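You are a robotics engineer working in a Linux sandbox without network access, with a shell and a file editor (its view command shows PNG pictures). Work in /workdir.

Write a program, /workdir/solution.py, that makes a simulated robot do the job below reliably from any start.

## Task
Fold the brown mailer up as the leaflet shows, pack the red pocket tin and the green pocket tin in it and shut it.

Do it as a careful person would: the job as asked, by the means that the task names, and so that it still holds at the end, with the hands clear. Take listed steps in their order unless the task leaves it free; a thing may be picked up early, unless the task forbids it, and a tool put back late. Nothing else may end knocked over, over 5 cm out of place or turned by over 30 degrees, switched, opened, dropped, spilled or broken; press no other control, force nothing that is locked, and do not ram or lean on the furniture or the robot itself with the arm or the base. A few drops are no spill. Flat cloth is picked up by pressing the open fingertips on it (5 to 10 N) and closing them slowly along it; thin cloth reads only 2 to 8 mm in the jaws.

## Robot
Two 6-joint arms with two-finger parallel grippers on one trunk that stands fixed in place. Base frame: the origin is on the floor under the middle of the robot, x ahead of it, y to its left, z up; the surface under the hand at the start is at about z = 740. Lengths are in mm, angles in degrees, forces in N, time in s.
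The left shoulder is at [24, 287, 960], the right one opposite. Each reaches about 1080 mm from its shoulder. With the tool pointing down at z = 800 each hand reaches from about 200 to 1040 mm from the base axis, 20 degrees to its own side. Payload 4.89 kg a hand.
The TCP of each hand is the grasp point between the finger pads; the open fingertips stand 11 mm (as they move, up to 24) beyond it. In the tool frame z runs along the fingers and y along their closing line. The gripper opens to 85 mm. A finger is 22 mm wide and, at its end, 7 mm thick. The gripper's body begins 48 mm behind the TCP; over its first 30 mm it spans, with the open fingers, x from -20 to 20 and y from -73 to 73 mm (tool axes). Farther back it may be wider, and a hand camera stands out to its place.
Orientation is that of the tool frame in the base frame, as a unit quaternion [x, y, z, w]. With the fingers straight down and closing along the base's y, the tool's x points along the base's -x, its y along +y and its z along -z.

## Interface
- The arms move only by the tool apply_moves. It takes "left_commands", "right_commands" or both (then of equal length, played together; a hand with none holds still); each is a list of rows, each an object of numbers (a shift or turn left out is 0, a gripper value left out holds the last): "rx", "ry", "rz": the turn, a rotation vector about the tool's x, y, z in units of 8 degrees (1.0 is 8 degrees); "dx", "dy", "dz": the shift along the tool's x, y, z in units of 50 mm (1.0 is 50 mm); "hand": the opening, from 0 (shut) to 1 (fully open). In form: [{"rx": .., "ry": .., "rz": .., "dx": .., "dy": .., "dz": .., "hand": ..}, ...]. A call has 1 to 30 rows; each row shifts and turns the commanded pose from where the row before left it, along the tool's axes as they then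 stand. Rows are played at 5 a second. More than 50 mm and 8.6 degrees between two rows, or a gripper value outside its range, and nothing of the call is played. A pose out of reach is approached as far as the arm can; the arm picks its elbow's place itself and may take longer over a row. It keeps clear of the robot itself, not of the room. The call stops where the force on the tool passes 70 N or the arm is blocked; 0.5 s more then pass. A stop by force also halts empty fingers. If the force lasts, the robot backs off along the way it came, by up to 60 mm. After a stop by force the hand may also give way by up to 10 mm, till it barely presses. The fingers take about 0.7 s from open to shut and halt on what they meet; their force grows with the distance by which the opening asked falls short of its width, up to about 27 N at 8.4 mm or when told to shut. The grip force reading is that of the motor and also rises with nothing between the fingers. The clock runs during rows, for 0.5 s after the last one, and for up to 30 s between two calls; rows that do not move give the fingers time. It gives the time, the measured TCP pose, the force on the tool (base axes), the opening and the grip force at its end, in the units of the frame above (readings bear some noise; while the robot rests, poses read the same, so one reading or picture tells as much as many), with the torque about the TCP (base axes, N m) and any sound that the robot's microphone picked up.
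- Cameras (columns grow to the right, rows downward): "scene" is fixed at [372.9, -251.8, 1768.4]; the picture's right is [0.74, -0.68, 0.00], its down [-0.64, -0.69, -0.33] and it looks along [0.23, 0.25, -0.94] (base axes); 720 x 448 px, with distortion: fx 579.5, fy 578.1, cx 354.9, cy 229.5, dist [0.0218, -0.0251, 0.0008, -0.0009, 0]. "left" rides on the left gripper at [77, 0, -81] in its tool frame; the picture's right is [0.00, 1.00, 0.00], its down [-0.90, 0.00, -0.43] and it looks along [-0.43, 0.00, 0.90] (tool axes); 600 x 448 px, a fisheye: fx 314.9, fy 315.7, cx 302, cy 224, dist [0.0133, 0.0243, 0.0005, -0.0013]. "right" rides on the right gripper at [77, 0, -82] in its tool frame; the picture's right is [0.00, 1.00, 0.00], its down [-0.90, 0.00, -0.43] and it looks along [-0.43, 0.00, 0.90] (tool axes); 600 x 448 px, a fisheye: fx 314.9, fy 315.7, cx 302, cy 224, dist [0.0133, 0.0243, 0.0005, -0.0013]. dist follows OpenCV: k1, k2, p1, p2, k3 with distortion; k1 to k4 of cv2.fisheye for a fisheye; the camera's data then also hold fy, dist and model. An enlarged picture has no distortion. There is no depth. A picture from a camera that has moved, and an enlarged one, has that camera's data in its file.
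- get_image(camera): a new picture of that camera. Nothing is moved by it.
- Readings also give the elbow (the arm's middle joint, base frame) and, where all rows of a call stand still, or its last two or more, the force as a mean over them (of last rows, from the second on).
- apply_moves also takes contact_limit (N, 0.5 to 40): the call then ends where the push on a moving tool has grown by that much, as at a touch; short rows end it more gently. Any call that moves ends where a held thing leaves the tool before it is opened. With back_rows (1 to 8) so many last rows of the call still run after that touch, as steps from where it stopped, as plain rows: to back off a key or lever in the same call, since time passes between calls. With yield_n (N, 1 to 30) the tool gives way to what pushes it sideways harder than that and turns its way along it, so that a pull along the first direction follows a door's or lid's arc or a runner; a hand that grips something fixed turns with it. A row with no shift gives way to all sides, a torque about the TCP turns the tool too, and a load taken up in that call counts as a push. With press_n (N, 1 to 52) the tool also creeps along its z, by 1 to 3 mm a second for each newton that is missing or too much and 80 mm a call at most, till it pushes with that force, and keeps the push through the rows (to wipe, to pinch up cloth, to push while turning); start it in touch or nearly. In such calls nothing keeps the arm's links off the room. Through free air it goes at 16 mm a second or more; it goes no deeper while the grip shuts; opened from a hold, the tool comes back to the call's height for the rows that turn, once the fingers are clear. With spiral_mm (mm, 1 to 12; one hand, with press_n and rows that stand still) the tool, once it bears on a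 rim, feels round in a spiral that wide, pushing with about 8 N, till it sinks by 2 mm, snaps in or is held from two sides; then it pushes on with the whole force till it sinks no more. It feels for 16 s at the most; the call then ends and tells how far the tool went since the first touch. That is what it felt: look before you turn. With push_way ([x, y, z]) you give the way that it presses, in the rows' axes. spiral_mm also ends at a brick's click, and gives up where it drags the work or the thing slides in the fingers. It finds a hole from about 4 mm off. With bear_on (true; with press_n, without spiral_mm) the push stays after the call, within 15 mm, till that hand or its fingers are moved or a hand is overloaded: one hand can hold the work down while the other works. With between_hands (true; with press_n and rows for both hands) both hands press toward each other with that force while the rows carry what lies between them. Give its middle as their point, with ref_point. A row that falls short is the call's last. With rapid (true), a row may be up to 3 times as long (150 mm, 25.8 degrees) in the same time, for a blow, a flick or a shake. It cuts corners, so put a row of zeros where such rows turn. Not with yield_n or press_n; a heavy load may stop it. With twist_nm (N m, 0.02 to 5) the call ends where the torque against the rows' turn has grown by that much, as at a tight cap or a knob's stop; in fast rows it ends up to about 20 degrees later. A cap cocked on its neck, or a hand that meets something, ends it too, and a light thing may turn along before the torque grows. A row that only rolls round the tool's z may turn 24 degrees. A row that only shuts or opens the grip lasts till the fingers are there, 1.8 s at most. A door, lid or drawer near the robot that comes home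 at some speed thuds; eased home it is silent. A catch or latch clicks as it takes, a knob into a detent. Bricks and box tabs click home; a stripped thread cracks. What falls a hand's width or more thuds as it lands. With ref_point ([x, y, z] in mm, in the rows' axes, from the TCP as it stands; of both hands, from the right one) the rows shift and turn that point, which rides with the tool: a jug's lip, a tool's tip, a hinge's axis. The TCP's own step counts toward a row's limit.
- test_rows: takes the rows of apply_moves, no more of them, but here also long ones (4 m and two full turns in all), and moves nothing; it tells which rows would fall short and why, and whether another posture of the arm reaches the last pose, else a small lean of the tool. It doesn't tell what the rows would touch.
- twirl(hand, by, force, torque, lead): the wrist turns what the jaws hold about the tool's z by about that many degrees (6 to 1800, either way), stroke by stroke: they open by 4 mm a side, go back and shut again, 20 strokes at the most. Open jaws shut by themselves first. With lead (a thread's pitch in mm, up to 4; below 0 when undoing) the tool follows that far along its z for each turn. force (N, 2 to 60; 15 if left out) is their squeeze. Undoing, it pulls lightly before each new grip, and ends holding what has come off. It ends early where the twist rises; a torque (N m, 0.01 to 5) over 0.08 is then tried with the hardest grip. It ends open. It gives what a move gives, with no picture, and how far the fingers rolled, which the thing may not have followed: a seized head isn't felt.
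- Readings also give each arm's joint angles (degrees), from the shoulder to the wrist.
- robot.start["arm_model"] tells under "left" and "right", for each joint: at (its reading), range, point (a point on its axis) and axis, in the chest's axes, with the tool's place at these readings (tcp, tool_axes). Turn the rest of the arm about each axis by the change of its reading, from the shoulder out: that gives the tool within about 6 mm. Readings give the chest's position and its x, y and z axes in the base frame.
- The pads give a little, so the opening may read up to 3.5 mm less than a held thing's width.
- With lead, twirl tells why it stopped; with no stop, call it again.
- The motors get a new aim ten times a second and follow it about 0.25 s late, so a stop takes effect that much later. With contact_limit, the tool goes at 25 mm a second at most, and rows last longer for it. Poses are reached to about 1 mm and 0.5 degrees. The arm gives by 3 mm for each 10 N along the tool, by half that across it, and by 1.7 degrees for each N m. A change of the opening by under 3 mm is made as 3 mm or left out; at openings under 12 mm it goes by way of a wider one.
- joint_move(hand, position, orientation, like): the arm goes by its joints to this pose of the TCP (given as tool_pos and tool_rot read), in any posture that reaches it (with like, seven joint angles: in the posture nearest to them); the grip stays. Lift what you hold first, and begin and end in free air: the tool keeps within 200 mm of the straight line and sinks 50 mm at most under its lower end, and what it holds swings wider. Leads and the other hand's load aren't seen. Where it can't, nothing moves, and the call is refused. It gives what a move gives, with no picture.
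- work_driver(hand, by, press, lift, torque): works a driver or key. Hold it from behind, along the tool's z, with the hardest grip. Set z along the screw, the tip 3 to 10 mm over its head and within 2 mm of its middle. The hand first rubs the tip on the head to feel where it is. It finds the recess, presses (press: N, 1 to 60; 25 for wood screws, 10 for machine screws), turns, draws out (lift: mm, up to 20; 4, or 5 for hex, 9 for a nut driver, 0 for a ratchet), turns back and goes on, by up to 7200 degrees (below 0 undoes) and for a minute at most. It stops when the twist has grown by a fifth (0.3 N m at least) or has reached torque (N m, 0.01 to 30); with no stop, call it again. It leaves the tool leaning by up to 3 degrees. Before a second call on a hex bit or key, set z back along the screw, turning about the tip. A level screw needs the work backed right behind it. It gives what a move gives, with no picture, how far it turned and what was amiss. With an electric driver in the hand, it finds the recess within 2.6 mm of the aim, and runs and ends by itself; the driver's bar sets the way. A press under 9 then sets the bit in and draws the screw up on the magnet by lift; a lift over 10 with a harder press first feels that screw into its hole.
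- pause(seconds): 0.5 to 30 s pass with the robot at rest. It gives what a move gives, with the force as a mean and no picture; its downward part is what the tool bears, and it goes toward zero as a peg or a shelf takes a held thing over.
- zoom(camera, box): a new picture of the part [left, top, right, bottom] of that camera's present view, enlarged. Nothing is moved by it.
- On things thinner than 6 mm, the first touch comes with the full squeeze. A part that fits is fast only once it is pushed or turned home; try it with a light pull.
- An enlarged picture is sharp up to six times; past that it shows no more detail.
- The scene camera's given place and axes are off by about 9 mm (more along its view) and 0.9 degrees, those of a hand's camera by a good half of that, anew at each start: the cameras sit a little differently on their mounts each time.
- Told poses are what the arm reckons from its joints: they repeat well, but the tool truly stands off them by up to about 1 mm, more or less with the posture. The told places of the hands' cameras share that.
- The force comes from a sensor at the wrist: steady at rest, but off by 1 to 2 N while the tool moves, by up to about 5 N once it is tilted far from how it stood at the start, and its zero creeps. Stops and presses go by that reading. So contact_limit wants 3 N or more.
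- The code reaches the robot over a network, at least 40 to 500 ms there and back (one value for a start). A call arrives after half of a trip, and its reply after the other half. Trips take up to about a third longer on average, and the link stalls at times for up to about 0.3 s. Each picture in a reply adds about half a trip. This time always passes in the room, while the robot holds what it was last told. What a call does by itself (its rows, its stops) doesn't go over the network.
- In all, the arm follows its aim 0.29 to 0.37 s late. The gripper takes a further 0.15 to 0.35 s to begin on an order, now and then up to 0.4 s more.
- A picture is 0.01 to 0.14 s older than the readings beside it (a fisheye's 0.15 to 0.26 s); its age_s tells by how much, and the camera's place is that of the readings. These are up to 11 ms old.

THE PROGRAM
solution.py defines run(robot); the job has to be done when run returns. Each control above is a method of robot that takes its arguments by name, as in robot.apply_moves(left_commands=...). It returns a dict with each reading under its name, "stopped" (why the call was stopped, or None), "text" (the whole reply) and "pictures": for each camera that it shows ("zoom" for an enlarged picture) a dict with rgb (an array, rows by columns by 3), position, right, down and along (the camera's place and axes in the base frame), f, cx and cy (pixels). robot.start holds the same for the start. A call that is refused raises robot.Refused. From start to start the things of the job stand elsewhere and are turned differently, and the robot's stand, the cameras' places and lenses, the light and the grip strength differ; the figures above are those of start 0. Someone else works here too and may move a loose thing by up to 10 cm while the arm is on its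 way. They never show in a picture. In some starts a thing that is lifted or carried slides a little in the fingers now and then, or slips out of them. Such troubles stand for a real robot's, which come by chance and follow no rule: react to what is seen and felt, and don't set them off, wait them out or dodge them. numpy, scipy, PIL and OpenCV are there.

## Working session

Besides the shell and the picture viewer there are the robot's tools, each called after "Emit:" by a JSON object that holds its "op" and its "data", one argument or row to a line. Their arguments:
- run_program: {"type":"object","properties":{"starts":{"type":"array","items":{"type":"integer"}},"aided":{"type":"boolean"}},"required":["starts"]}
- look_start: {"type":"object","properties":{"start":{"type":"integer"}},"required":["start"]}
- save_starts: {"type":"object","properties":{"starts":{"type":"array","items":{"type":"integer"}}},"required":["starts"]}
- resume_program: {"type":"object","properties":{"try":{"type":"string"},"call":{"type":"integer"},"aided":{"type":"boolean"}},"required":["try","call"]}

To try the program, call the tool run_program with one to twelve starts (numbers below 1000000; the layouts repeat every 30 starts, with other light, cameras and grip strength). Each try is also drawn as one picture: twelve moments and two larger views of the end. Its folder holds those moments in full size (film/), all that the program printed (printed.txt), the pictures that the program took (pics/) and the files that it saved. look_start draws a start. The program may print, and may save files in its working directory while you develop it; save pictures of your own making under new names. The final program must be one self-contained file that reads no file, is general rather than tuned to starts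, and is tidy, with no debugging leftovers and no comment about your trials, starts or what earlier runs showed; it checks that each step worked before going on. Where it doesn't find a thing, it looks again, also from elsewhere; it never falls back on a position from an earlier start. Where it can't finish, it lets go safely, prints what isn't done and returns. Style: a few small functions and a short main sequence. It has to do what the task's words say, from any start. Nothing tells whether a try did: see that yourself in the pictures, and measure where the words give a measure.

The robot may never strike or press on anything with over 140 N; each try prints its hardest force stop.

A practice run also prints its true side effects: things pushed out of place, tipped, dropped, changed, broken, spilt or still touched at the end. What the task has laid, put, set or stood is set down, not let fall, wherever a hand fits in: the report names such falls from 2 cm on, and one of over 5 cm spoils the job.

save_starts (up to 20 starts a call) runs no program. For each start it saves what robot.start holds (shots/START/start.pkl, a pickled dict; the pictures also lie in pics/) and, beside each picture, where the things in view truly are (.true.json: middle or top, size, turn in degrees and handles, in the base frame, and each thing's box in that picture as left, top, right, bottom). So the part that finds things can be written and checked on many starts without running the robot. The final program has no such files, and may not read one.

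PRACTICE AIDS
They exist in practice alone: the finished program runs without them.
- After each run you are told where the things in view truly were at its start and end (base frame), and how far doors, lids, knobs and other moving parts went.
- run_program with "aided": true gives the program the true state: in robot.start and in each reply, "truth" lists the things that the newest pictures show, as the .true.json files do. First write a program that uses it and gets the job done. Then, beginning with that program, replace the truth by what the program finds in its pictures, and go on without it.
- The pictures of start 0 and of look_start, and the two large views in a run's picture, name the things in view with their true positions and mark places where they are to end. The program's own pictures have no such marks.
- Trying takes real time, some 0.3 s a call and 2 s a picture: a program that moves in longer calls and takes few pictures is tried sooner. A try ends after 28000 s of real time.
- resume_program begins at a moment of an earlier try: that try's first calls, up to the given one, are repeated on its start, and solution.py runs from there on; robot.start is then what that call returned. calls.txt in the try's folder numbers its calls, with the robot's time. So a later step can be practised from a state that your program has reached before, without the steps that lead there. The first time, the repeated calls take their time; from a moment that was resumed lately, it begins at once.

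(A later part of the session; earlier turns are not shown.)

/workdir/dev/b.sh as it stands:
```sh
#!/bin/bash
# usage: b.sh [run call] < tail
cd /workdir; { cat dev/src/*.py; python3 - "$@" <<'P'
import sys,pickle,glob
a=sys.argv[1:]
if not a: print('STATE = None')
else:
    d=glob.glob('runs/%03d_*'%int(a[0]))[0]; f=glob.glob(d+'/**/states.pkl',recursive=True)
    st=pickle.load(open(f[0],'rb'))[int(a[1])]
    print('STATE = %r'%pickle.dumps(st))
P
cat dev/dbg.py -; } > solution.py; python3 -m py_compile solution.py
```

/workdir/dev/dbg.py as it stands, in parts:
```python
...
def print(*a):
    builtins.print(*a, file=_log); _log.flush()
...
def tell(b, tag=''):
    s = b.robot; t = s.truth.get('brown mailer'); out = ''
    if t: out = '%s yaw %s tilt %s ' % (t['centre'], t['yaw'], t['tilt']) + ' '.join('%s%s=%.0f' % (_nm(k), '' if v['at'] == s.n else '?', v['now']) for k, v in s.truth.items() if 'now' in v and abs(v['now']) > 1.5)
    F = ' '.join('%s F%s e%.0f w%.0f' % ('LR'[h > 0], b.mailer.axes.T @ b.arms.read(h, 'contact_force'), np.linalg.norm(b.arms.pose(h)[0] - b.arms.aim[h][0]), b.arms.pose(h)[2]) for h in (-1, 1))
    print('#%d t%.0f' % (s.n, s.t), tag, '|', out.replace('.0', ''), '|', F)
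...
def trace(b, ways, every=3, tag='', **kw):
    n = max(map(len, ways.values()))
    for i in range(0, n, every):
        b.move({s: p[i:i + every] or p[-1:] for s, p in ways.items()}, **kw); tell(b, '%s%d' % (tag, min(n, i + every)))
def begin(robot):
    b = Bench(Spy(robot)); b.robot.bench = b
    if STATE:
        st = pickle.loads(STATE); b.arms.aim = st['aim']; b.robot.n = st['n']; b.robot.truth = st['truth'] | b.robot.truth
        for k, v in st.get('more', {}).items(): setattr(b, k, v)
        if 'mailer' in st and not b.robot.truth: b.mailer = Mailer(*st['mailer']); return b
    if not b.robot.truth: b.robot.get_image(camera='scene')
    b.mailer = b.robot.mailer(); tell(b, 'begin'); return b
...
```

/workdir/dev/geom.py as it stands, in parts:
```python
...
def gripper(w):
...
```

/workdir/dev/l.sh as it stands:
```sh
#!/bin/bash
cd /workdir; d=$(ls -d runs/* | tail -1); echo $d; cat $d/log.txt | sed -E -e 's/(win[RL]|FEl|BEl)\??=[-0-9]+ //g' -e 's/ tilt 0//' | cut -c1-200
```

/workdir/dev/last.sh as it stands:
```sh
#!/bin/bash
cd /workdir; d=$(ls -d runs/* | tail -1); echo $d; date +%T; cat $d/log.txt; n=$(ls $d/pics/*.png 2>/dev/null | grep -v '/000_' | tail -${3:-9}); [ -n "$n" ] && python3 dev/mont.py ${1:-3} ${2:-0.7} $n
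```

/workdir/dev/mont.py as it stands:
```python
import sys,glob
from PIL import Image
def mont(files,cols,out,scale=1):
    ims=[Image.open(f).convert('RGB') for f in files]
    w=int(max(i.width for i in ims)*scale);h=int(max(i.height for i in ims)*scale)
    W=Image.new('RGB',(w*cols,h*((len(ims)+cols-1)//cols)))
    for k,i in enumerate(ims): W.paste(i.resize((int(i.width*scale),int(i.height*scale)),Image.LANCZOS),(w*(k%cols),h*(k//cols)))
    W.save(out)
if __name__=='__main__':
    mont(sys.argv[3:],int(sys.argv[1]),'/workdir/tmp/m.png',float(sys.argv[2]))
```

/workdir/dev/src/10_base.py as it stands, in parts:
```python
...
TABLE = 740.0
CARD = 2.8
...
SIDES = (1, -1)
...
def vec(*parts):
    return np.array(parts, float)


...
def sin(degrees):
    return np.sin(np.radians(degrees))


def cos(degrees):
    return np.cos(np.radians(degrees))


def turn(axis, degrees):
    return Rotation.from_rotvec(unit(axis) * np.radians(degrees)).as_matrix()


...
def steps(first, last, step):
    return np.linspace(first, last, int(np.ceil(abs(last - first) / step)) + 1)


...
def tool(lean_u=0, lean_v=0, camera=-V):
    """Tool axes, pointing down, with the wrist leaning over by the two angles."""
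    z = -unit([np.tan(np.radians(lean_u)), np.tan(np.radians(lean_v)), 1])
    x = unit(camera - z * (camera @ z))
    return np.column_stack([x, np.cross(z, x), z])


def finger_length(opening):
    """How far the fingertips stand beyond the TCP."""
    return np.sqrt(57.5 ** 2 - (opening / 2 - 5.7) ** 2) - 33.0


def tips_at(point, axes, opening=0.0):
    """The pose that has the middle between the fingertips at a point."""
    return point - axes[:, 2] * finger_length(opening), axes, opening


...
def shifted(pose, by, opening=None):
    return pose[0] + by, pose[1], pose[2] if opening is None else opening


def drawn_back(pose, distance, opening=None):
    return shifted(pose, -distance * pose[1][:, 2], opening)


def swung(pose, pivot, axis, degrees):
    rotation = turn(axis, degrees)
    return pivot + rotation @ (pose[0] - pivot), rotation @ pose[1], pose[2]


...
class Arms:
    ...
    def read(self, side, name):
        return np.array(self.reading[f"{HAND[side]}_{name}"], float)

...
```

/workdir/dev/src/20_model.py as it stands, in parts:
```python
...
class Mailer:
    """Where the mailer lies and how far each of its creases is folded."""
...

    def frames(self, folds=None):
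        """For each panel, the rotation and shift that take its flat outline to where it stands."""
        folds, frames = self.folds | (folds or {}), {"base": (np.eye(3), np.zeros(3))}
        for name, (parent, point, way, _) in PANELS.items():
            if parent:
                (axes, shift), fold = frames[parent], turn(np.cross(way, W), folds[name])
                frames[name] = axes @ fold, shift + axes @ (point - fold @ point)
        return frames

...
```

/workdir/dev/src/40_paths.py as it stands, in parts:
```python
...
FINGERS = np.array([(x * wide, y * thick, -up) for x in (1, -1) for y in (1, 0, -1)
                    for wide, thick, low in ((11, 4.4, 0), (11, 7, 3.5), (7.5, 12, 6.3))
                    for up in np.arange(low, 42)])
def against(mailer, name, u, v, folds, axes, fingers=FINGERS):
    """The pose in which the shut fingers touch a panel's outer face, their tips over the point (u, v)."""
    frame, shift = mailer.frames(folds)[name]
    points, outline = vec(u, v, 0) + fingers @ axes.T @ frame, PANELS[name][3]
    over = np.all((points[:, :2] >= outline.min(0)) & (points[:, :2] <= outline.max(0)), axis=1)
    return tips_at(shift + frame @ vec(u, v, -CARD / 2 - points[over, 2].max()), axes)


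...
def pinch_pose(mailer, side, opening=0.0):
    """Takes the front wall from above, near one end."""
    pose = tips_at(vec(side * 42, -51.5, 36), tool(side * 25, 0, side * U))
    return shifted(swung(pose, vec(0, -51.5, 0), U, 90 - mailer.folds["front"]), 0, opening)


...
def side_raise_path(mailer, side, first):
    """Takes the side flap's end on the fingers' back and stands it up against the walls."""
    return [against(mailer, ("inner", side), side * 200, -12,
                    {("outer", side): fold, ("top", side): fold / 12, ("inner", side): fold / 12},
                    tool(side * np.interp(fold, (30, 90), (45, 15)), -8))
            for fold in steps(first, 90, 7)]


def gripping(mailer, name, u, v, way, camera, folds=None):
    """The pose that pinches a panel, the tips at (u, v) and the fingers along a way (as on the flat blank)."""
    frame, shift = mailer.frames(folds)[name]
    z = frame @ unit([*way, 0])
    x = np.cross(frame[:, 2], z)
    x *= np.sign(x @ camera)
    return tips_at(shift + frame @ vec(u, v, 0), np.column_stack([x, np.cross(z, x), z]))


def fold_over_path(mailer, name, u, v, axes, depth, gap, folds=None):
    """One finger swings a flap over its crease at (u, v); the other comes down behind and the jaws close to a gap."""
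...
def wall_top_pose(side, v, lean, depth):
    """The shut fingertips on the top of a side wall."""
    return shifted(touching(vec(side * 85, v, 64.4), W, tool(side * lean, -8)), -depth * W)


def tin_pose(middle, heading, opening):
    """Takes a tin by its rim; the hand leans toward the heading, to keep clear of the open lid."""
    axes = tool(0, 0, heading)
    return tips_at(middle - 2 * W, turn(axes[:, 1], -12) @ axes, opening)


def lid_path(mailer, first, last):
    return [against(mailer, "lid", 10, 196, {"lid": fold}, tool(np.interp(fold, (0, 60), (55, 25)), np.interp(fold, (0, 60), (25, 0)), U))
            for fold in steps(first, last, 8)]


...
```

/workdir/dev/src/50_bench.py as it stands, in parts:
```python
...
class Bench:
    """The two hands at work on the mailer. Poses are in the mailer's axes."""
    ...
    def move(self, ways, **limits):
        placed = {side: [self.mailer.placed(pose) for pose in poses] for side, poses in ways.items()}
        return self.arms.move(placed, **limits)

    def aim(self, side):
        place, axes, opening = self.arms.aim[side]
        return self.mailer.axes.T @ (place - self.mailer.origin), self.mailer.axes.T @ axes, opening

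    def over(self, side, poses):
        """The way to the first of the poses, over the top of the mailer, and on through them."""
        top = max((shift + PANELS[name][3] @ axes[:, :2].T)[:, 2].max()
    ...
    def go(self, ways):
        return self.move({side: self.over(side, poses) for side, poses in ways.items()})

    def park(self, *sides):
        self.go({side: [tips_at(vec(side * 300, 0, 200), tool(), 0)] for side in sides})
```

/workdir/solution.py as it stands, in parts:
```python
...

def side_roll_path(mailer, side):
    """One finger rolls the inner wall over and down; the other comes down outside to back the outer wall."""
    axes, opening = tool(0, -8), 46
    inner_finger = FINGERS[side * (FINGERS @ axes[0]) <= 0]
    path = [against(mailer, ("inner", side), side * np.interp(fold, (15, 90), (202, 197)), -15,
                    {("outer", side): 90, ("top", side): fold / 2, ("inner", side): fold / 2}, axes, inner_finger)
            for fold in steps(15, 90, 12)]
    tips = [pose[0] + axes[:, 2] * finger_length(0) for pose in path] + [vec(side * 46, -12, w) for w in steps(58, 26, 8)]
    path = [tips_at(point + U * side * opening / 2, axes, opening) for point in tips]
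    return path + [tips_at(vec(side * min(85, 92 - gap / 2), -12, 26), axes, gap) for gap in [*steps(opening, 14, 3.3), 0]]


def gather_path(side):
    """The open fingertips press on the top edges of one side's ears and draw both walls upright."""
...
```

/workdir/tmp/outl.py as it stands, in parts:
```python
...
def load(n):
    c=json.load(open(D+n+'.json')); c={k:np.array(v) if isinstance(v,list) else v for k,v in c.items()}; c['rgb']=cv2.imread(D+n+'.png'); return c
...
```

View /workdir/start0/pics/000_scene.png

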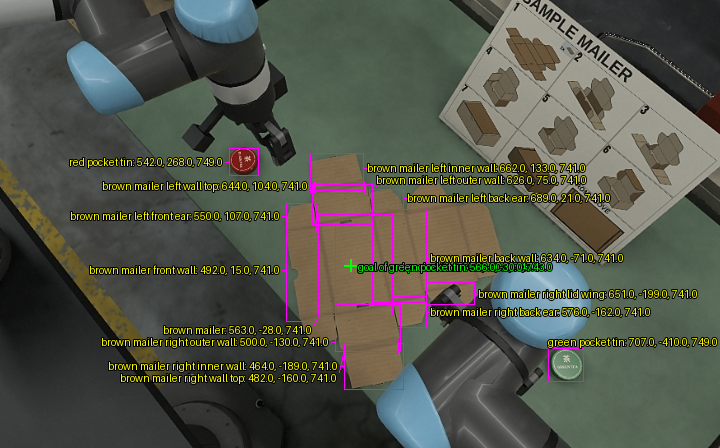

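```bash
cd /workdir; python3 dev/mont.py 2 1 start0/pics/000_left.png shots/9/pics/000_right.png; cat shots/9/pics/000_right.json; python3 - <<'E'
import json,glob
zs=set()
for f in glob.glob('shots/*/pics/000_scene.true.json'):
    d=json.load(open(f)); d=d if isinstance(d,list) else d.get('things',d)
    for t in d:
        if t['name']=='brown mailer': zs.add(t['centre'][2])
print(zs); print(d[:3])
E
ls runs/030_start9 runs/030_start9/pics; tail -5 runs/030_start9/calls.txt
```

```text
{"position": [440.8, -213.4, 1129.1], "right": [-0.0018, 1.0, 0.0], "down": [0.9029, 0.0016, 0.4298], "along": [0.4298, 0.0008, -0.9029], "f": 314.9, "cx": 302.0, "cy": 224.0, "fy": 315.7, "dist": [0.0133, 0.0243, 0.0005, -0.0013], "model": "fisheye", "age_s": 0.236}{741.0}
[{'name': 'brown mailer', 'centre': [605.0, 73.0, 741.0], 'size': [176.0, 103.0, 3.0], 'yaw': -76.0, 'tilt': 0, 'foot_top_z': [740.0, 743.0], 'box': [346, 238, 440, 321]}, {'name': 'red pocket tin', 'centre': [875.0, 404.0, 749.0], 'size': [54.0, 54.0, 18.0], 'yaw': -85.0, 'tilt': 0, 'foot_top_z': [740.0, 758.0], 'box': [201, 195, 228, 220]}, {'name': 'brown mailer inside', 'top': [609.0, 74.0, 743.0], 'size': [132.0, 76.0], 'yaw': -76.0}]
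runs/030_start9:
calls.txt
film
film.png
log.txt
pics
printed.txt
solution.py
states.pkl

runs/030_start9/pics:
118_scene.json
118_scene.png
119_zoom.json
119_zoom.png
82 222.4 s apply_moves
83 224.8 s apply_moves
84 228.1 s apply_moves
85 228.6 s get_image
86 229.3 s zoom
```

View /workdir/tmp/m.png

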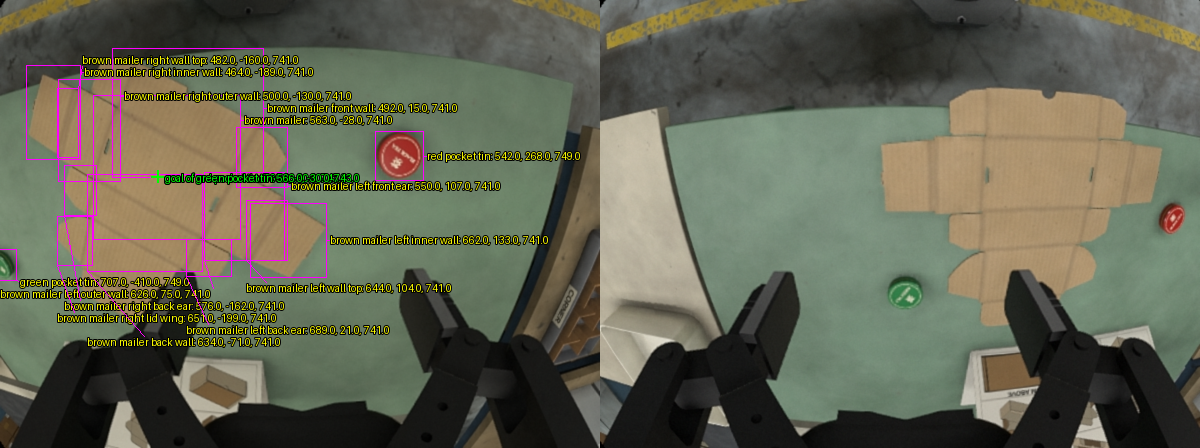

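```bash
cd /workdir; python3 - <<'E'
import re
p='dev/src/40_paths.py'; s=open(p).read()
s=s.replace('''def gripping(''','''def side_roll_path(mailer, side):
    """One open finger rolls the inner wall over and down; then the jaws close on the double wall."""
    axes, opening = tool(0, -8), 46
    finger = FINGERS[side * (FINGERS @ axes[0]) <= 0]
    over = [against(mailer, ("inner", side), side * np.interp(fold, (15, 90), (202, 197)), -10,
                    {("outer", side): 90, ("top", side): fold / 2, ("inner", side): fold / 2}, axes, finger)
            for fold in steps(15, 90, 12)]
    tips = [pose[0] + axes[:, 2] * finger_length(0) for pose in over] + [vec(side * 46, -10, w) for w in steps(60, 28, 8)]
    path = [tips_at(point + U * side * opening / 2, axes, opening) for point in tips]
    return path + [tips_at(vec(side * min(85, 91 - gap / 2), -10, 28), axes, gap) for gap in [*steps(opening, 14, 3.3), 0]]


def gripping(''')
open(p,'w').write(s)
p='dev/src/50_bench.py'; s=open(p).read()
s=s.replace('''    def aim(self, side):
        place, axes, opening = self.arms.aim[side]
        return self.mailer.axes.T @ (place - self.mailer.origin), self.mailer.axes.T @ axes, opening
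''','''    def aim(self, side):
        return self.mailer.local(self.arms.aim[side])

    def pose(self, side):
        return self.mailer.local(self.arms.pose(side))
''')
s=s.replace('''        self.go({side: [tips_at(vec(side * 300, 0, 200), tool(), 0)] for side in sides})
''','''        self.go({side: [view_pose(side)] for side in sides})

    def take(self, side, grip, opening=30):
        self.go({side: [drawn_back(grip, 50, opening), shifted(grip, 0, opening), grip]})

    def let_go(self, side, opening=30):
        pose = self.pose(side)
        self.move({side: [shifted(pose, 0, opening), drawn_back(pose, 50, opening)]})
''')
open(p,'w').write(s)
p='dev/src/20_model.py'; s=open(p).read()
s=s.replace('''    def frames(''','''    def local(self, pose):
        return self.axes.T @ (pose[0] - self.origin), self.axes.T @ pose[1], pose[2]

    def frames(''')
open(p,'w').write(s)
open('dev/src/40_paths.py','a').write('''

def view_pose(side):
    axes = tool(side * 35, -22)
    return vec(0, 20, 50) - 320 * axes[:, 2], axes, 0.0
''')
s=open('dev/dbg.py').read()
s+='''def look(b, tag='look'):
    b.park(1, -1)
    for c in ('left', 'right'): b.robot.get_image(camera=c)
    b.mailer = b.robot.mailer(); tell(b, tag); return b.mailer
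Bench.look = look
def known(b, **f):
    for k, v in f.items(): b.robot.truth.setdefault(k, dict(now=v, at=-1))
    b.mailer = b.robot.mailer()
'''
open('dev/dbg.py','w').write(s)
E
cat > dev/src/60_steps.py <<'E'

# ---------------------------------------------------------------- the steps

def raise_side(bench, side):
    """Tips the mailer by its front wall, gets a finger under the side flap and stands the flap up."""
    mailer = bench.mailer
    grip, path = pinch_pose(mailer, -side), side_raise_path(mailer, side, 15)
    bench.take(-side, grip)
    bench.move({-side: [swung(grip, vec(-side * 88, 0, 0), V, -side * 9)],
                side: bench.over(side, [shifted(path[0], side * 40 * U)])})
    bench.move({side: path[:1]}, step=20)
    bench.move({-side: [shifted(grip, -3 * W)]})
    bench.move({side: path + path[:2:-1] + [drawn_back(path[3], 40)]})
    bench.let_go(-side)


def nudge_walls(bench, side):
    """Swings both walls upright once more, so that they rest as steep as they can."""
    mailer = bench.mailer

    def front(fold):
        return swung(pinch_pose(mailer, side), vec(0, -51.5, 0), U, mailer.folds["front"] - fold)

    def back(fold):
        return gripping(mailer, ("back ear", -side), -side * 112, 82, (side * 0.45, -1), -V,
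                        {"back": fold, ("back ear", -side): 88})

    bench.take(side, front(mailer.folds["front"]))
    bench.take(-side, back(mailer.folds["back"]))
    bench.move({-side: [back(fold) for fold in (*steps(mailer.folds["back"], 96, 6), 88, 82)]})
    bench.let_go(-side)
    bench.move({side: [front(fold) for fold in (*steps(mailer.folds["front"], 95, 6), 88, 82)]})
    bench.let_go(side)


def gather_walls(bench, side):
    """Pinches the ends of both ears on one side and pushes down, which pulls both walls upright."""
    grip = tips_at(vec(side * 85, 6, 19), tool(0, -28))
    bench.take(side, grip, 44)
    slope = (bench.mailer.folds["front"] + bench.mailer.folds["back"]) / 2
    goal = bench.pose(side)[0][2] - 0.73 * (85.5 - slope)
    for depth in steps(4, 22, 1.5):
        bench.move({side: [shifted(grip, -depth * W)]})
        if bench.pose(side)[0][2] < goal + 0.5:
            break


def roll_side(bench, side):
    """Rolls the side flap over the ears and presses on its top till the tab clicks into its slot."""
    mailer = bench.mailer
    path = side_raise_path(mailer, side, mailer.folds["outer", side] - 12)
    bench.go({side: [shifted(path[0], side * 30 * U)] + path})
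    path = side_roll_path(mailer, side)
    bench.move({side: path})
    tell(bench, "clamped")
    bench.move({side: [shifted(path[-1], 0, 30), shifted(path[-1], 60 * W, 30), shifted(path[-1], 60 * W, 0)]})
    bench.move({side: [wall_top_pose(side, -5, 0, depth) for depth in (-15, 0, 4, 8, 12, 12, -30)]})
    tell(bench, "pressed")
E
dev/b.sh <<'E'
def run(robot):
    b = begin(robot); b.robot.n = 52; known(b, front=68, back=66)
    b.look()
    for s in (1, -1): raise_side(b, s); b.look('raised')
    nudge_walls(b, 1); b.look('nudged')
    gather_walls(b, -1); tell(b, 'gathered')
    roll_side(b, 1); b.let_go(-1, 44); b.look('one')
    b.take(1, tips_at(vec(85, -10, 35), tool(0, -8)))
    roll_side(b, -1); b.let_go(1); b.look('two')
E
head -60 runs/017_start9/calls.txt | tail -12; ls runs
```

```text
49 155.3 s apply_moves
50 158.4 s apply_moves
51 162.6 s apply_moves
52 163.2 s zoom
53 170.4 s apply_moves
54 172.1 s apply_moves
55 175.8 s apply_moves
56 177.3 s apply_moves
57 178.7 s apply_moves
58 180.6 s apply_moves
59 182.5 s apply_moves
60 184.3 s apply_moves
003_start2
004_start9
005_start9
006_start7
007_start7
008_start7
009_start7
010_start7
011_start7
012_start9
013_start7
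014_start27
015_start9
016_start9
017_start9
018_start9
019_start9
020_start9
021_start9
022_start9
023_start9
024_start9
025_start9
026_start9
027_start9
028_start9
029_start9
030_start9
```

Emit:
{"op": "resume_program", "data": {
  "try": "017_start9",
  "call": 52,
  "aided": true
}}

```text
start 9: the program ran to its end; ended at 319 s after 56 calls; force stops 0; side effects: none; picture: runs/031_start9/film.png
truly, at the start (base frame, mm): brown mailer middle [554.0, -14.0, 741.0], turned -87.0 degrees; red pocket tin middle [617.0, 267.0, 749.0], turned 150.0 degrees; brown mailer inside top [558.0, -14.0, 743.0], turned -87.0 degrees; green pocket tin middle [742.0, -205.0, 749.0], turned -35.0 degrees; brown mailer right inner wall middle [562.0, -203.0, 741.0], turned to -0.0 degrees (shut 90.0, open 0.0); brown mailer right wall top middle [561.0, -169.0, 741.0], turned to -0.0 degrees (shut 90.0, open 0.0); brown mailer right outer wall middle [559.0, -134.0, 741.0], turned to -0.0 degrees (shut 90.0, open 0.0); brown mailer right front ear middle [477.0, -125.0, 741.0], turned to -0.0 degrees (shut 90.0, open 0.0); brown mailer left inner wall middle [546.0, 174.0, 741.0], turned to -0.0 degrees (shut 90.0, open 0.0); brown mailer left wall top middle [547.0, 140.0, 741.0], turned to -0.0 degrees (shut 90.0, open 0.0); brown mailer left back ear middle [631.0, 97.0, 741.0], turned to 0.0 degrees (shut 90.0, open 0.0); brown mailer right back ear middle [640.0, -118.0, 741.0], turned to 0.0 degrees (shut 90.0, open 0.0); brown mailer left lid wing middle [714.0, 93.0, 741.0], turned to 0.0 degrees (shut 90.0, open 0.0); brown mailer left outer wall middle [549.0, 106.0, 741.0], turned to -0.0 degrees (shut 90.0, open 0.0); brown mailer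 front wall middle [472.0, -18.0, 741.0], turned to -0.0 degrees (shut 90.0, open 0.0); brown mailer right lid wing middle [723.0, -107.0, 741.0], turned to 0.0 degrees (shut 90.0, open 0.0)
truly, at the end (base frame, mm): brown mailer middle [617.0, 59.0, 741.0], turned -87.0 degrees; red pocket tin middle [618.0, 268.0, 749.0], turned 150.0 degrees; brown mailer inside top [621.0, 60.0, 743.0], turned -87.0 degrees; green pocket tin middle [742.0, -205.0, 749.0], turned -35.0 degrees; brown mailer tuck flap middle [705.0, 64.0, 929.0], turned to 1.0 degrees (shut 90.0, open 0.0); brown mailer left lid wing middle [685.0, 163.0, 852.0], turned to 0.8 degrees (shut 90.0, open 0.0); brown mailer lid middle [691.0, 63.0, 852.0], turned to 0.5 degrees (shut 90.0, open 0.0); brown mailer left front ear middle [574.0, 147.0, 776.0], turned to 77.9 degrees (shut 90.0, open 0.0); brown mailer right inner wall middle [625.0, -87.0, 796.0], turned to 48.9 degrees (shut 90.0, open 0.0); brown mailer left inner wall middle [608.0, 237.0, 787.0], turned to 0.2 degrees (shut 90.0, open 0.0); brown mailer right lid wing middle [694.0, -37.0, 853.0], turned to 6.7 degrees (shut 90.0, open 0.0); brown mailer left wall top middle [609.0, 207.0, 771.0], turned to 0.0 degrees (shut 90.0, open 0.0); brown mailer front wall middle [557.0, 56.0, 772.0], turned to 74.6 degrees (shut 90.0, open 0.0); brown mailer left back ear middle [648.0, 151.0, 775.0], turned to 77.8 degrees (shut 90.0, open 0.0); brown mailer left outer wall middle [611.0, 176.0, 756.0], turned to 26.6 degrees (shut 90.0, open 0.0); brown mailer right wall top middle [625.0, -91.0, 763.0], turned to 34.1 degrees (shut 90.0, open 0.0)
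truly, parts that move: brown mailer right inner wall turns from 90 (shut) to 0 (open) degrees: -0 at the start, -0 to 110.4 on the way, 48.9 at the end; brown mailer right wall top turns from 90 (shut) to 0 (open) degrees: -0 at the start, -0 to 69.7 on the way, 34.1 at the end; brown mailer right outer wall turns from 90 (shut) to 0 (open) degrees: -0 at the start, -0 to 90.3 on the way, 17.4 at the end; brown mailer right front ear turns from 90 (shut) to 0 (open) degrees: -0 at the start, -0 to 89.9 on the way, 60.2 at the end; brown mailer left inner wall turns from 90 (shut) to 0 (open) degrees: -0 at the start, -0 to 4.8 on the way, 0.2 at the end; brown mailer left wall top turns from 90 (shut) to 0 (open) degrees: -0 at the start, -0.3 to 5.5 on the way, 0 at the end; brown mailer left back ear turns from 90 (shut) to 0 (open) degrees: 0 at the start, 0 to 91.5 on the way, 77.8 at the end; brown mailer right back ear turns from 90 (shut) to 0 (open) degrees: 0 at the start, 0 to 89.5 on the way, 73.8 at the end
```

```bash
cd /workdir; dev/last.sh 4 0.6 12 | sed -E -e 's/(win[RL])\??=[-0-9]+ //g' -e 's/ tilt 0//' | cut -c1-220
```

```text
runs/031_start9
01:00:28
#0 t163 begin | [616, -8, 741] yaw -86 FEl=78 BEl=78 BEr=74 FEr=77 | L F[1.1 0.2 0.2] e0 w0 R F[ 0.3 -0.1  0.3] e0 w0
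#55 t166 look | [616, -8, 741] yaw -86 FEl=78 BEl=78 BEr=74 FEr=77 front?=68 back?=66 | L F[ 2.5 -1.9 -1.4] e1 w0 R F[ 1.   0.8 -0.2] e1 w0
#64 t194 raised | [614, -8, 741] yaw -87 FEl=78 BEl=78 BEr=74 FEr=77 outR=40 front?=67 back?=66 | L F[ 2.4 -1.8 -2.2] e2 w0 R F[ 0.7  0.8 -0.3] e1 w0
#73 t221 raised | [615, -9, 741] yaw -87 FEl=78 BEl?=78 BEr=74 FEr=77 outL=40 outR=40 front?=67 back?=67 | L F[ 2.1 -1.  -1.4] e1 w0 R F[ 0.3  0.4 -0.3] e0 w0
#82 t247 nudged | [614, -9, 741] yaw -87 FEl=78 BEl?=78 BEr?=74 FEr=77 outL=36 outR=32 front?=79 back?=82 | L F[ 1.3 -1.5 -2.2] e1 w0 R F[ 0.5  1.  -0.3] e1 w0
#91 t264 gathered | [615, -12, 742] yaw -87 FEl=89 BEl=89 BEr=74 FEr=77 outL=31 outR?=32 front=81 back=79 | L F[ 0.7 -4.3 23.3] e12 w3 R F[ 0.4  0.9 -0.6] e1 w0
#93 t276 clamped | [616, -9, 741] yaw -87 innR=110 topR=70 FEl=92 BEl=91 BEr=90 FEr=90 outL=31 outR=90 front=84 back?=81 | L F[-0.9 -1.2 17.4] e9 w3 R F[0.3 0.6 4. ] e2 w9
#95 t282 pressed | [616, -10, 741] yaw -87 innR=61 topR=44 FEl=91 BEl=91 BEr=80 FEr=81 outL=31 outR=49 front=85 back?=81 | L F[-0.5  0.4 16.4] e9 w3 R F[ 0.5  0.2 -0.6] e1 w0
#99 t288 one | [616, -10, 741] yaw -87 innR=61 topR=44 FEl=78 BEl?=78 BEr?=77 FEr=77 outL=31 outR=49 front?=79 back?=81 | L F[ 1.3 -0.8 -2.8] e1 w0 R F[ 0.4  0.6 -0.5] e1 w0
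#102 t306 clamped | [617, 61, 742] yaw -87 innR=50 topR=34 FEl=78 BEl=78 BEr=74 FEr=60 outL=26 outR=6 front=75 back=78 | L F[ 0.6  0.4 -0.4] e1 w0 R F[ 0.4 -0.1  0. ] e1 w3
#104 t312 pressed | [618, 61, 742] yaw -87 innR=50 topR=34 FEl=78 BEl?=78 BEr=74 FEr=60 outL?=26 outR=6 front=75 back=78 | L F[ 0.6  0.6 -0.4] e1 w0 R F[ 0.3  0.5 -0.4] e1 w3
#108 t317 two | [617, 59, 741] yaw -87 innR=49 topR=34 FEl=78 BEl=78 BEr?=74 FEr?=60 outL=27 outR?=17 front=75 back?=78 | L F[ 2.5 -2.1 -1. ] e1 w0 R F[ 0.2  0.6 -0.7] e1 w0
```

View /workdir/tmp/m.png

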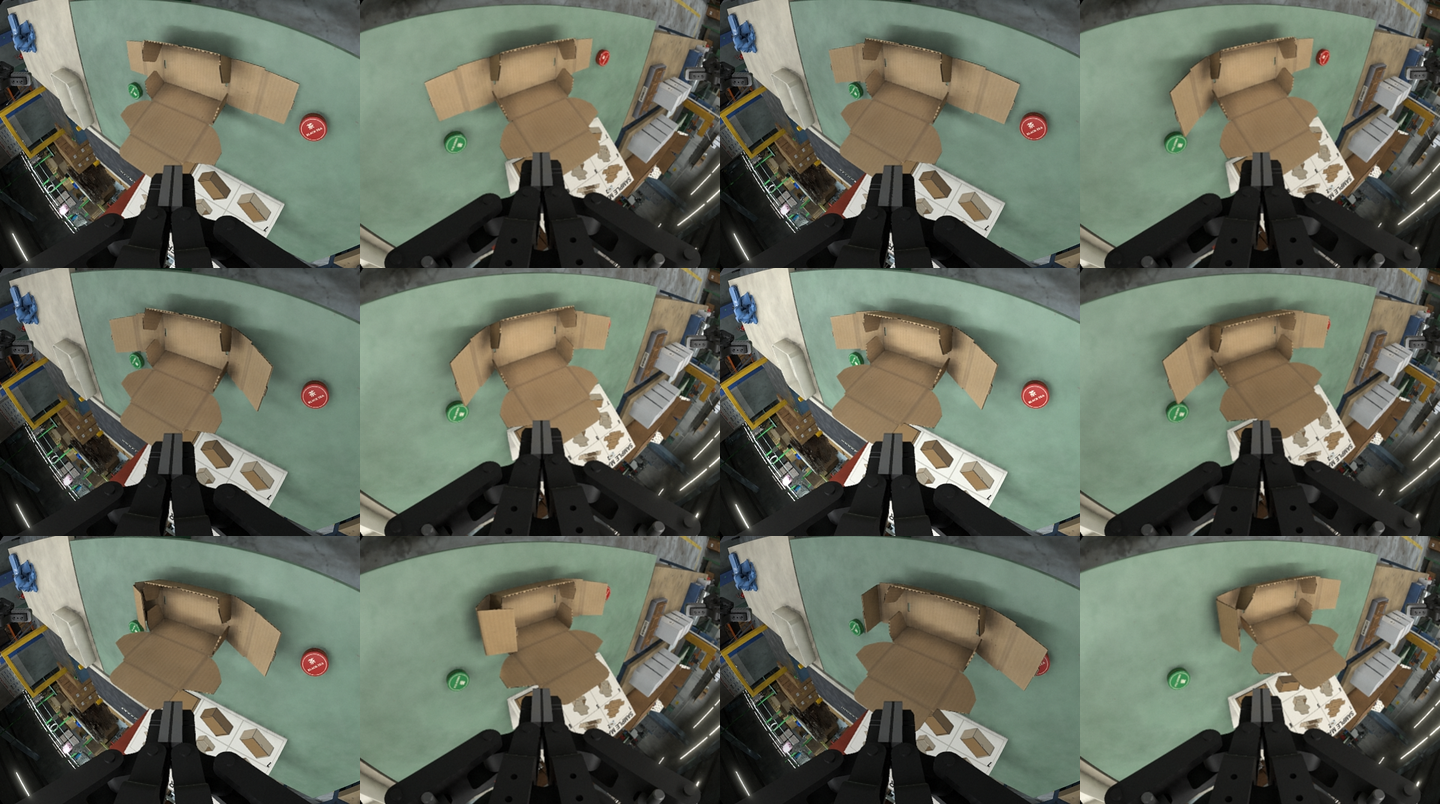

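```bash
cd /workdir; dev/b.sh 31 93 <<'E'
def run(robot):
    b = begin(robot)
    g, h = b.aim(1), b.aim(-1)
    for k in range(1, 9):
        b.move({1: [shifted(g, -(4 + 3 * k) * W)], -1: [shifted(h, -max(0, k - 3) * 1.5 * W)]}); tell(b, 'push%d' % k)
    b.let_go(1); tell(b, 'off')
    b.let_go(-1, 44); b.look('one')
E
sed -i 's/cut -c1-200/cut -c1-220/' dev/l.sh
```

```text
(no output)
```

Emit:
{"op": "resume_program", "data": {
  "try": "031_start9",
  "call": 93,
  "aided": true
}}

```text
start 9: the program ran to its end; ended at 296 s after 13 calls; force stops 0; side effects: none; picture: runs/032_start9/film.png
truly, at the start (base frame, mm): brown mailer middle [554.0, -14.0, 741.0], turned -87.0 degrees; red pocket tin middle [617.0, 267.0, 749.0], turned 150.0 degrees; brown mailer inside top [558.0, -14.0, 743.0], turned -87.0 degrees; green pocket tin middle [742.0, -205.0, 749.0], turned -35.0 degrees; brown mailer right inner wall middle [562.0, -203.0, 741.0], turned to -0.0 degrees (shut 90.0, open 0.0); brown mailer right wall top middle [561.0, -169.0, 741.0], turned to -0.0 degrees (shut 90.0, open 0.0); brown mailer right outer wall middle [559.0, -134.0, 741.0], turned to -0.0 degrees (shut 90.0, open 0.0); brown mailer right front ear middle [477.0, -125.0, 741.0], turned to -0.0 degrees (shut 90.0, open 0.0); brown mailer left inner wall middle [546.0, 174.0, 741.0], turned to -0.0 degrees (shut 90.0, open 0.0); brown mailer left wall top middle [547.0, 140.0, 741.0], turned to -0.0 degrees (shut 90.0, open 0.0); brown mailer left back ear middle [631.0, 97.0, 741.0], turned to 0.0 degrees (shut 90.0, open 0.0); brown mailer right back ear middle [640.0, -118.0, 741.0], turned to 0.0 degrees (shut 90.0, open 0.0); brown mailer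 left lid wing middle [714.0, 93.0, 741.0], turned to 0.0 degrees (shut 90.0, open 0.0); brown mailer left outer wall middle [549.0, 106.0, 741.0], turned to -0.0 degrees (shut 90.0, open 0.0); brown mailer front wall middle [472.0, -18.0, 741.0], turned to -0.0 degrees (shut 90.0, open 0.0); brown mailer right lid wing middle [723.0, -107.0, 741.0], turned to 0.0 degrees (shut 90.0, open 0.0)
truly, at the end (base frame, mm): brown mailer middle [615.0, -9.0, 741.0], turned -87.0 degrees; red pocket tin middle [618.0, 268.0, 749.0], turned 150.0 degrees; brown mailer inside top [619.0, -9.0, 743.0], turned -87.0 degrees; green pocket tin middle [742.0, -205.0, 749.0], turned -35.0 degrees; brown mailer right lid wing middle [668.0, -106.0, 854.0], turned to 6.7 degrees (shut 90.0, open 0.0); brown mailer left lid wing middle [660.0, 94.0, 854.0], turned to 0.9 degrees (shut 90.0, open 0.0); brown mailer tuck flap middle [664.0, -6.0, 932.0], turned to 1.0 degrees (shut 90.0, open 0.0); brown mailer left inner wall middle [606.0, 166.0, 793.0], turned to 1.1 degrees (shut 90.0, open 0.0); brown mailer right wall top middle [619.0, -94.0, 804.0], turned to 92.6 degrees (shut 90.0, open 0.0); brown mailer left wall top middle [607.0, 137.0, 775.0], turned to 1.1 degrees (shut 90.0, open 0.0); brown mailer lid middle [665.0, -6.0, 854.0], turned to 0.5 degrees (shut 90.0, open 0.0); brown mailer left front ear middle [582.0, 76.0, 771.0], turned to 85.3 degrees (shut 90.0, open 0.0); brown mailer right outer wall middle [619.0, -97.0, 773.0], turned to 89.6 degrees (shut 90.0, open 0.0); brown mailer right inner wall middle [619.0, -90.0, 774.0], turned to 86.8 degrees (shut 90.0, open 0.0); brown mailer left outer wall middle [609.0, 107.0, 757.0], turned to 29.8 degrees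 (shut 90.0, open 0.0); brown mailer left back ear middle [639.0, 80.0, 771.0], turned to 83.6 degrees (shut 90.0, open 0.0)
truly, parts that move: brown mailer right inner wall turns from 90 (shut) to 0 (open) degrees: -0 at the start, -0 to 111.1 on the way, 86.8 at the end; brown mailer right wall top turns from 90 (shut) to 0 (open) degrees: -0 at the start, -0 to 92.7 on the way, 92.6 at the end; brown mailer right outer wall turns from 90 (shut) to 0 (open) degrees: -0 at the start, -0 to 90.3 on the way, 89.6 at the end; brown mailer right front ear turns from 90 (shut) to 0 (open) degrees: -0 at the start, -0 to 89.9 on the way, 89.5 at the end; brown mailer left inner wall turns from 90 (shut) to 0 (open) degrees: -0 at the start, -0 to 4.8 on the way, 1.1 at the end; brown mailer left wall top turns from 90 (shut) to 0 (open) degrees: -0 at the start, -0.3 to 5.5 on the way, 1.1 at the end; brown mailer left back ear turns from 90 (shut) to 0 (open) degrees: 0 at the start, 0 to 91.7 on the way, 83.6 at the end; brown mailer right back ear turns from 90 (shut) to 0 (open) degrees: 0 at the start, 0 to 89.6 on the way, 89.4 at the end
```

```bash
cd /workdir; dev/l.sh
```

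```text
runs/032_start9
#93 t276 begin | [616, -9, 741] yaw -87 innR?=111 topR?=69 BEr?=90 FEr?=90 outL?=31 outR?=90 front?=83 back?=81 | L F[-0.5 -1.5 17.4] e9 w3 R F[0.8 1.3 1.7] e2 w9
#94 t278 push1 | [616, -9, 741] yaw -87 innR=111 topR=69 BEr=90 FEr=90 outL=31 outR=90 front=83 back?=81 | L F[-0.8 -0.7 16.8] e9 w3 R F[ 1.5 -1.7 17.7] e9 w9
#95 t279 push2 | [616, -9, 741] yaw -87 innR=111 topR=69 BEr=90 FEr=90 outL=31 outR=90 front=83 back?=81 | L F[-0.5  0.1 16.4] e9 w3 R F[ 2.3 -4.2 24.1] e12 w9
#96 t280 push3 | [616, -9, 741] yaw -87 innR=101 topR=79 BEr=90 FEr=90 outL=31 outR=90 front=83 back?=81 | L F[-0.7  0.7 16.2] e9 w3 R F[ 2.7 -5.3 28.4] e14 w10
  #97 {'heard': 'click'}
#97 t282 push4 | [616, -9, 741] yaw -87 innR=97 topR=83 BEr=90 FEr=90 outL=31 outR=90 front=86 back?=81 | L F[-1.  -1.1 14.7] e9 w3 R F[ 3.2 -4.4 30.5] e14 w10
#98 t283 push5 | [616, -9, 741] yaw -87 innR=94 topR=86 BEr=90 FEr=90 outL=31 outR=90 front=88 back?=81 | L F[-1.  -1.5 14.5] e9 w3 R F[ 3.1 -4.6 30.7] e14 w10
#99 t284 push6 | [616, -9, 741] yaw -87 innR=92 topR=88 BEr=90 FEr=90 outL=31 outR=90 front=89 back?=81 | L F[-0.9 -1.5 16.3] e9 w3 R F[ 3.8 -3.1 31.1] e15 w10
#100 t286 push7 | [616, -9, 741] yaw -87 innR=90 topR=91 BEr=90 FEr=90 outL=31 outR=90 front=90 back?=81 | L F[-1.4 -1.2 16.6] e10 w3 R F[ 3.9 -3.3 31.1] e15 w10
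#101 t287 push8 | [616, -9, 741] yaw -87 innR=88 topR=93 BEr=90 FEr=90 outL=31 outR=90 front=91 back?=81 | L F[-1.4 -1.8 19.1] e11 w3 R F[ 4.1 -3.4 31. ] e15 w9
#102 t288 off | [616, -9, 741] yaw -87 innR=87 topR=93 BEr=89 FEr=90 outL=31 outR=90 front=91 back?=81 | L F[-2.3 -2.5 19.6] e10 w3 R F[ 0.5 -0.  -0.7] e1 w30
#106 t294 one | [615, -9, 741] yaw -87 innR=87 topR=93 BEr?=89 FEr=90 outL=30 outR=90 front?=91 back?=81 | L F[ 1.6 -1.3 -2.6] e1 w0 R F[ 0.2  1.  -0.6] e1 w0
```

```bash
cd /workdir
cat > tmp/c2.py <<'E'
exec(open('/workdir/dev/chk.py').read())
F={'front':90,'back':90,'lid':0}
for s in SIDES: F.update({('front ear',s):90,('back ear',s):90,('outer',s):90,('top',s):90,('inner',s):90})
m=Mailer(0,0,0,F)
G=np.vstack(list(geom.gripper(61).values()))
res=[]
for h in range(0,50,5):
  for lean in (0,6,12,18):
    ax=tool(0,0,vec(sin(h),-cos(h),0)); ax=turn(ax[:,1],-lean)@ax
    for u in range(10,32,2):
      for v in range(-6,12,2):
        p=tips_at(vec(u,v,10),ax,61); P=G@p[1].T+p[0]
        low=P[P[:,2]<65]; hi=P[P[:,2]<222]
        c=min(80.1-np.abs(low[:,0]).max(),50.1+low[:,1].min(),50.1-hi[:,1].max())
        Q=P[P[:,2]<20.5]
        best=max((min(np.hypot(Q[:,0]-a,Q[:,1]-b).min()-27,np.hypot(u-a,v-b)-54),a,b) for a,b in((-38,-6),(-38,4),(-38,14)))
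        res.append((min(c,best[0]),c,h,lean,u,v,best,ax[:,2]))
res.sort(key=lambda r:-r[0])
for r in res[:8]: print(np.round(r[:6],1),np.round(r[6],1),r[7])
E
python3 tmp/c2.py
```

```text
[ 1.3  1.3 30.   0.  14.  -6. ] [  1.7 -38.   14. ] [ 0.  0. -1.]
[ 1.3  1.3 30.   0.  16.  -6. ] [  3.6 -38.   14. ] [ 0.  0. -1.]
[ 1.3  1.3 30.   0.  18.  -6. ] [  5.5 -38.   14. ] [ 0.  0. -1.]
[ 0.9  1.3 35.   6.  16.   4. ] [  0.9 -38.   14. ] [-0.1  0.1 -1. ]
[ 0.7  1.2 25.   6.  14.  -4. ] [  0.7 -38.   14. ] [-0.   0.1 -1. ]
[ 0.4  0.4 25.   0.  14.  -6. ] [  1.7 -38.   14. ] [ 0.  0. -1.]
[ 0.4  0.4 25.   0.  16.  -6. ] [  3.1 -38.   14. ] [ 0.  0. -1.]
[ 0.4  0.4 35.   6.  16.   2. ] [  1.3 -38.   14. ] [-0.1  0.1 -1. ]
```

```bash
cd /workdir; sed -i -e 's/range(0,50,5)/range(-50,-10,5)/; s/(0,6,12,18)/(10,15,20)/; s/range(-6,12,2)/range(2,17,2)/; s/vec(u,v,10)/vec(u,v,11.5)/; s/((-38,-6),(-38,4),(-38,14))/((-36,-5),)/' tmp/c2.py; python3 tmp/c2.py
```

```text
[  4.4   4.4 -30.   15.   22.   14. ] [  5. -36.  -5.] [ 0.1  0.2 -1. ]
[  3.9   4.5 -30.   15.   20.   14. ] [  3.9 -36.   -5. ] [ 0.1  0.2 -1. ]
[  3.4   4.4 -30.   15.   22.   12. ] [  3.4 -36.   -5. ] [ 0.1  0.2 -1. ]
[  2.8   4.5 -30.   15.   18.   14. ] [  2.8 -36.   -5. ] [ 0.1  0.2 -1. ]
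[  2.6   2.6 -35.   10.   20.    8. ] [  3.3 -36.   -5. ] [ 0.1  0.1 -1. ]
[  2.6   2.6 -35.   10.   22.    8. ] [  4.5 -36.   -5. ] [ 0.1  0.1 -1. ]
[  2.6   2.6 -35.   10.   24.    8. ] [  5.8 -36.   -5. ] [ 0.1  0.1 -1. ]
[  2.5   2.5 -30.   15.   18.   16. ] [  3.9 -36.   -5. ] [ 0.1  0.2 -1. ]
```

```bash
cd /workdir; python3 - <<'E'
p='dev/src/40_paths.py'; s=open(p).read()
a=s.index('def tin_pose'); b=s.index('def lid_path')
s=s[:a]+'''def tin_pose(u, v, floor, heading, opening=0.0):
    """Holds a tin by the top of its rim. The hand leans toward the heading, counted from the front."""
    return tips_at(vec(u, v, floor + 10), turn(W, heading) @ tool(0, -15), opening)


'''+s[b:]
open(p,'w').write(s)
p='dev/src/60_steps.py'; s=open(p).read()
a=s.index('def gather_walls')
s=s[:a]+'''def gather_walls(bench, side):
    """Pinches the ends of both ears on one side and pushes down, which pulls both walls upright."""
    grip = tips_at(vec(side * 85, 6, 19), tool(0, -28))
    bench.take(side, grip, 44)
    slope = (bench.mailer.folds["front"] + bench.mailer.folds["back"]) / 2
    goal = bench.pose(side)[0][2] - 1.5 - 0.73 * (84 - slope)
    for depth in steps(8, 23, 1.5):
        bench.move({side: [shifted(grip, -depth * W)]})
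        if bench.pose(side)[0][2] < goal:
            break


def roll_side(bench, side, help_depth):
    """Rolls the side flap over the ears, clamps it and drags the inner wall down till its tab clicks home."""
    mailer = bench.mailer
    path = side_raise_path(mailer, side, mailer.folds["outer", side] - 12)
    bench.go({side: [shifted(path[0], side * 30 * U)] + path})
    bench.move({side: side_roll_path(mailer, side)})
    tell(bench, "clamped")
    clamp, hold = bench.aim(side), bench.aim(-side)
    bench.move({side: [shifted(clamp, -depth * W) for depth in steps(6, 26, 2)],
                -side: [shifted(hold, -depth * W) for depth in np.linspace(0, help_depth, 11)]})
    tell(bench, "pressed")


def pack_tin(bench, side, place, goal, heading):
    u, v, _ = bench.mailer.local((vec(*place, TABLE), np.eye(3), 0))[0]
    pick = tin_pose(u, v, -CARD / 2, 0)
    bench.take(side, pick, 85)
    tell(bench, "picked")
    bench.go({side: [tin_pose(*goal, CARD / 2 + height, heading) for height in (30, 10, 4, 0)]})
    tell(bench, "set")
    bench.let_go(side, 61)


def slide_tin(bench, side, start, goal):
    axes = tool(0, -12)
    bench.go({side: [tips_at(vec(start[0] + 50, start[1], 12), axes)]})
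    bench.move({side: [tips_at(vec(goal[0] + 27 + 8, goal[1], 12), axes)]}, step=10)
    bench.move({side: [shifted(bench.aim(side), 6 * U)]})


def hold_down(bench, side):
    bench.go({side: [wall_top_pose(side, -10, 55, -10), wall_top_pose(side, -10, 55, 6)]})


def fold_tuck(bench):
    path = fold_over_path(bench.mailer, "tuck", 0, 214, tool(15, 0, U), 28, 38)
    bench.go({1: [shifted(path[0], 20 * V)]})
    trace(bench, {1: path}, 4, 'tuck')
    bench.let_go(1, 85)


def fold_wing(bench, side):
    path = fold_over_path(bench.mailer, ("wing", side), side * 77, 174, tool(side * 70, 0, W), 30, 0)
    bench.go({side: [drawn_back(shifted(path[0], 15 * V), 60), shifted(path[0], 15 * V)]})
    trace(bench, {side: path}, 5, 'wing')
    bench.let_go(side, 85)
'''
open(p,'w').write(s)
E
dev/b.sh 32 106 <<'E'
def run(robot):
    b = begin(robot); b.robot.truth['back']['now'] = 90; b.mailer = b.robot.mailer()
    b.take(1, tips_at(vec(85, -10, 35), tool(0, -8)))
    roll_side(b, -1, 0); b.let_go(-1); b.let_go(1); b.look('two')
    T = lambda c: b.robot.truth[c + ' pocket tin']['centre'][:2]
    L = lambda: print([b.mailer.local((vec(*T(c), TABLE), np.eye(3), 0))[0] for c in ('red', 'green')])
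    pack_tin(b, -1, T('red'), (-13, -4), 0); L()
    slide_tin(b, -1, (-13, -4), (-36, -5)); b.look('tin1'); L()
    pack_tin(b, 1, T('green'), (22, 13), -30); b.look('tin2'); L()
    hold_down(b, -1); fold_tuck(b); b.look('tuck')
    for s in (1, -1):
        hold_down(b, -s); fold_wing(b, s); b.look('wing')
E
cat > dev/l.sh <<'E'
#!/bin/bash
cd /workdir; d=$(ls -d runs/* | tail -1); echo $d; cat $d/log.txt | sed -E -e "s/(${1:-win[RL]|FEl|BEl})\??=[-0-9]+ //g" -e 's/ tilt 0//' | cut -c1-220
E
```

```text
(no output)
```

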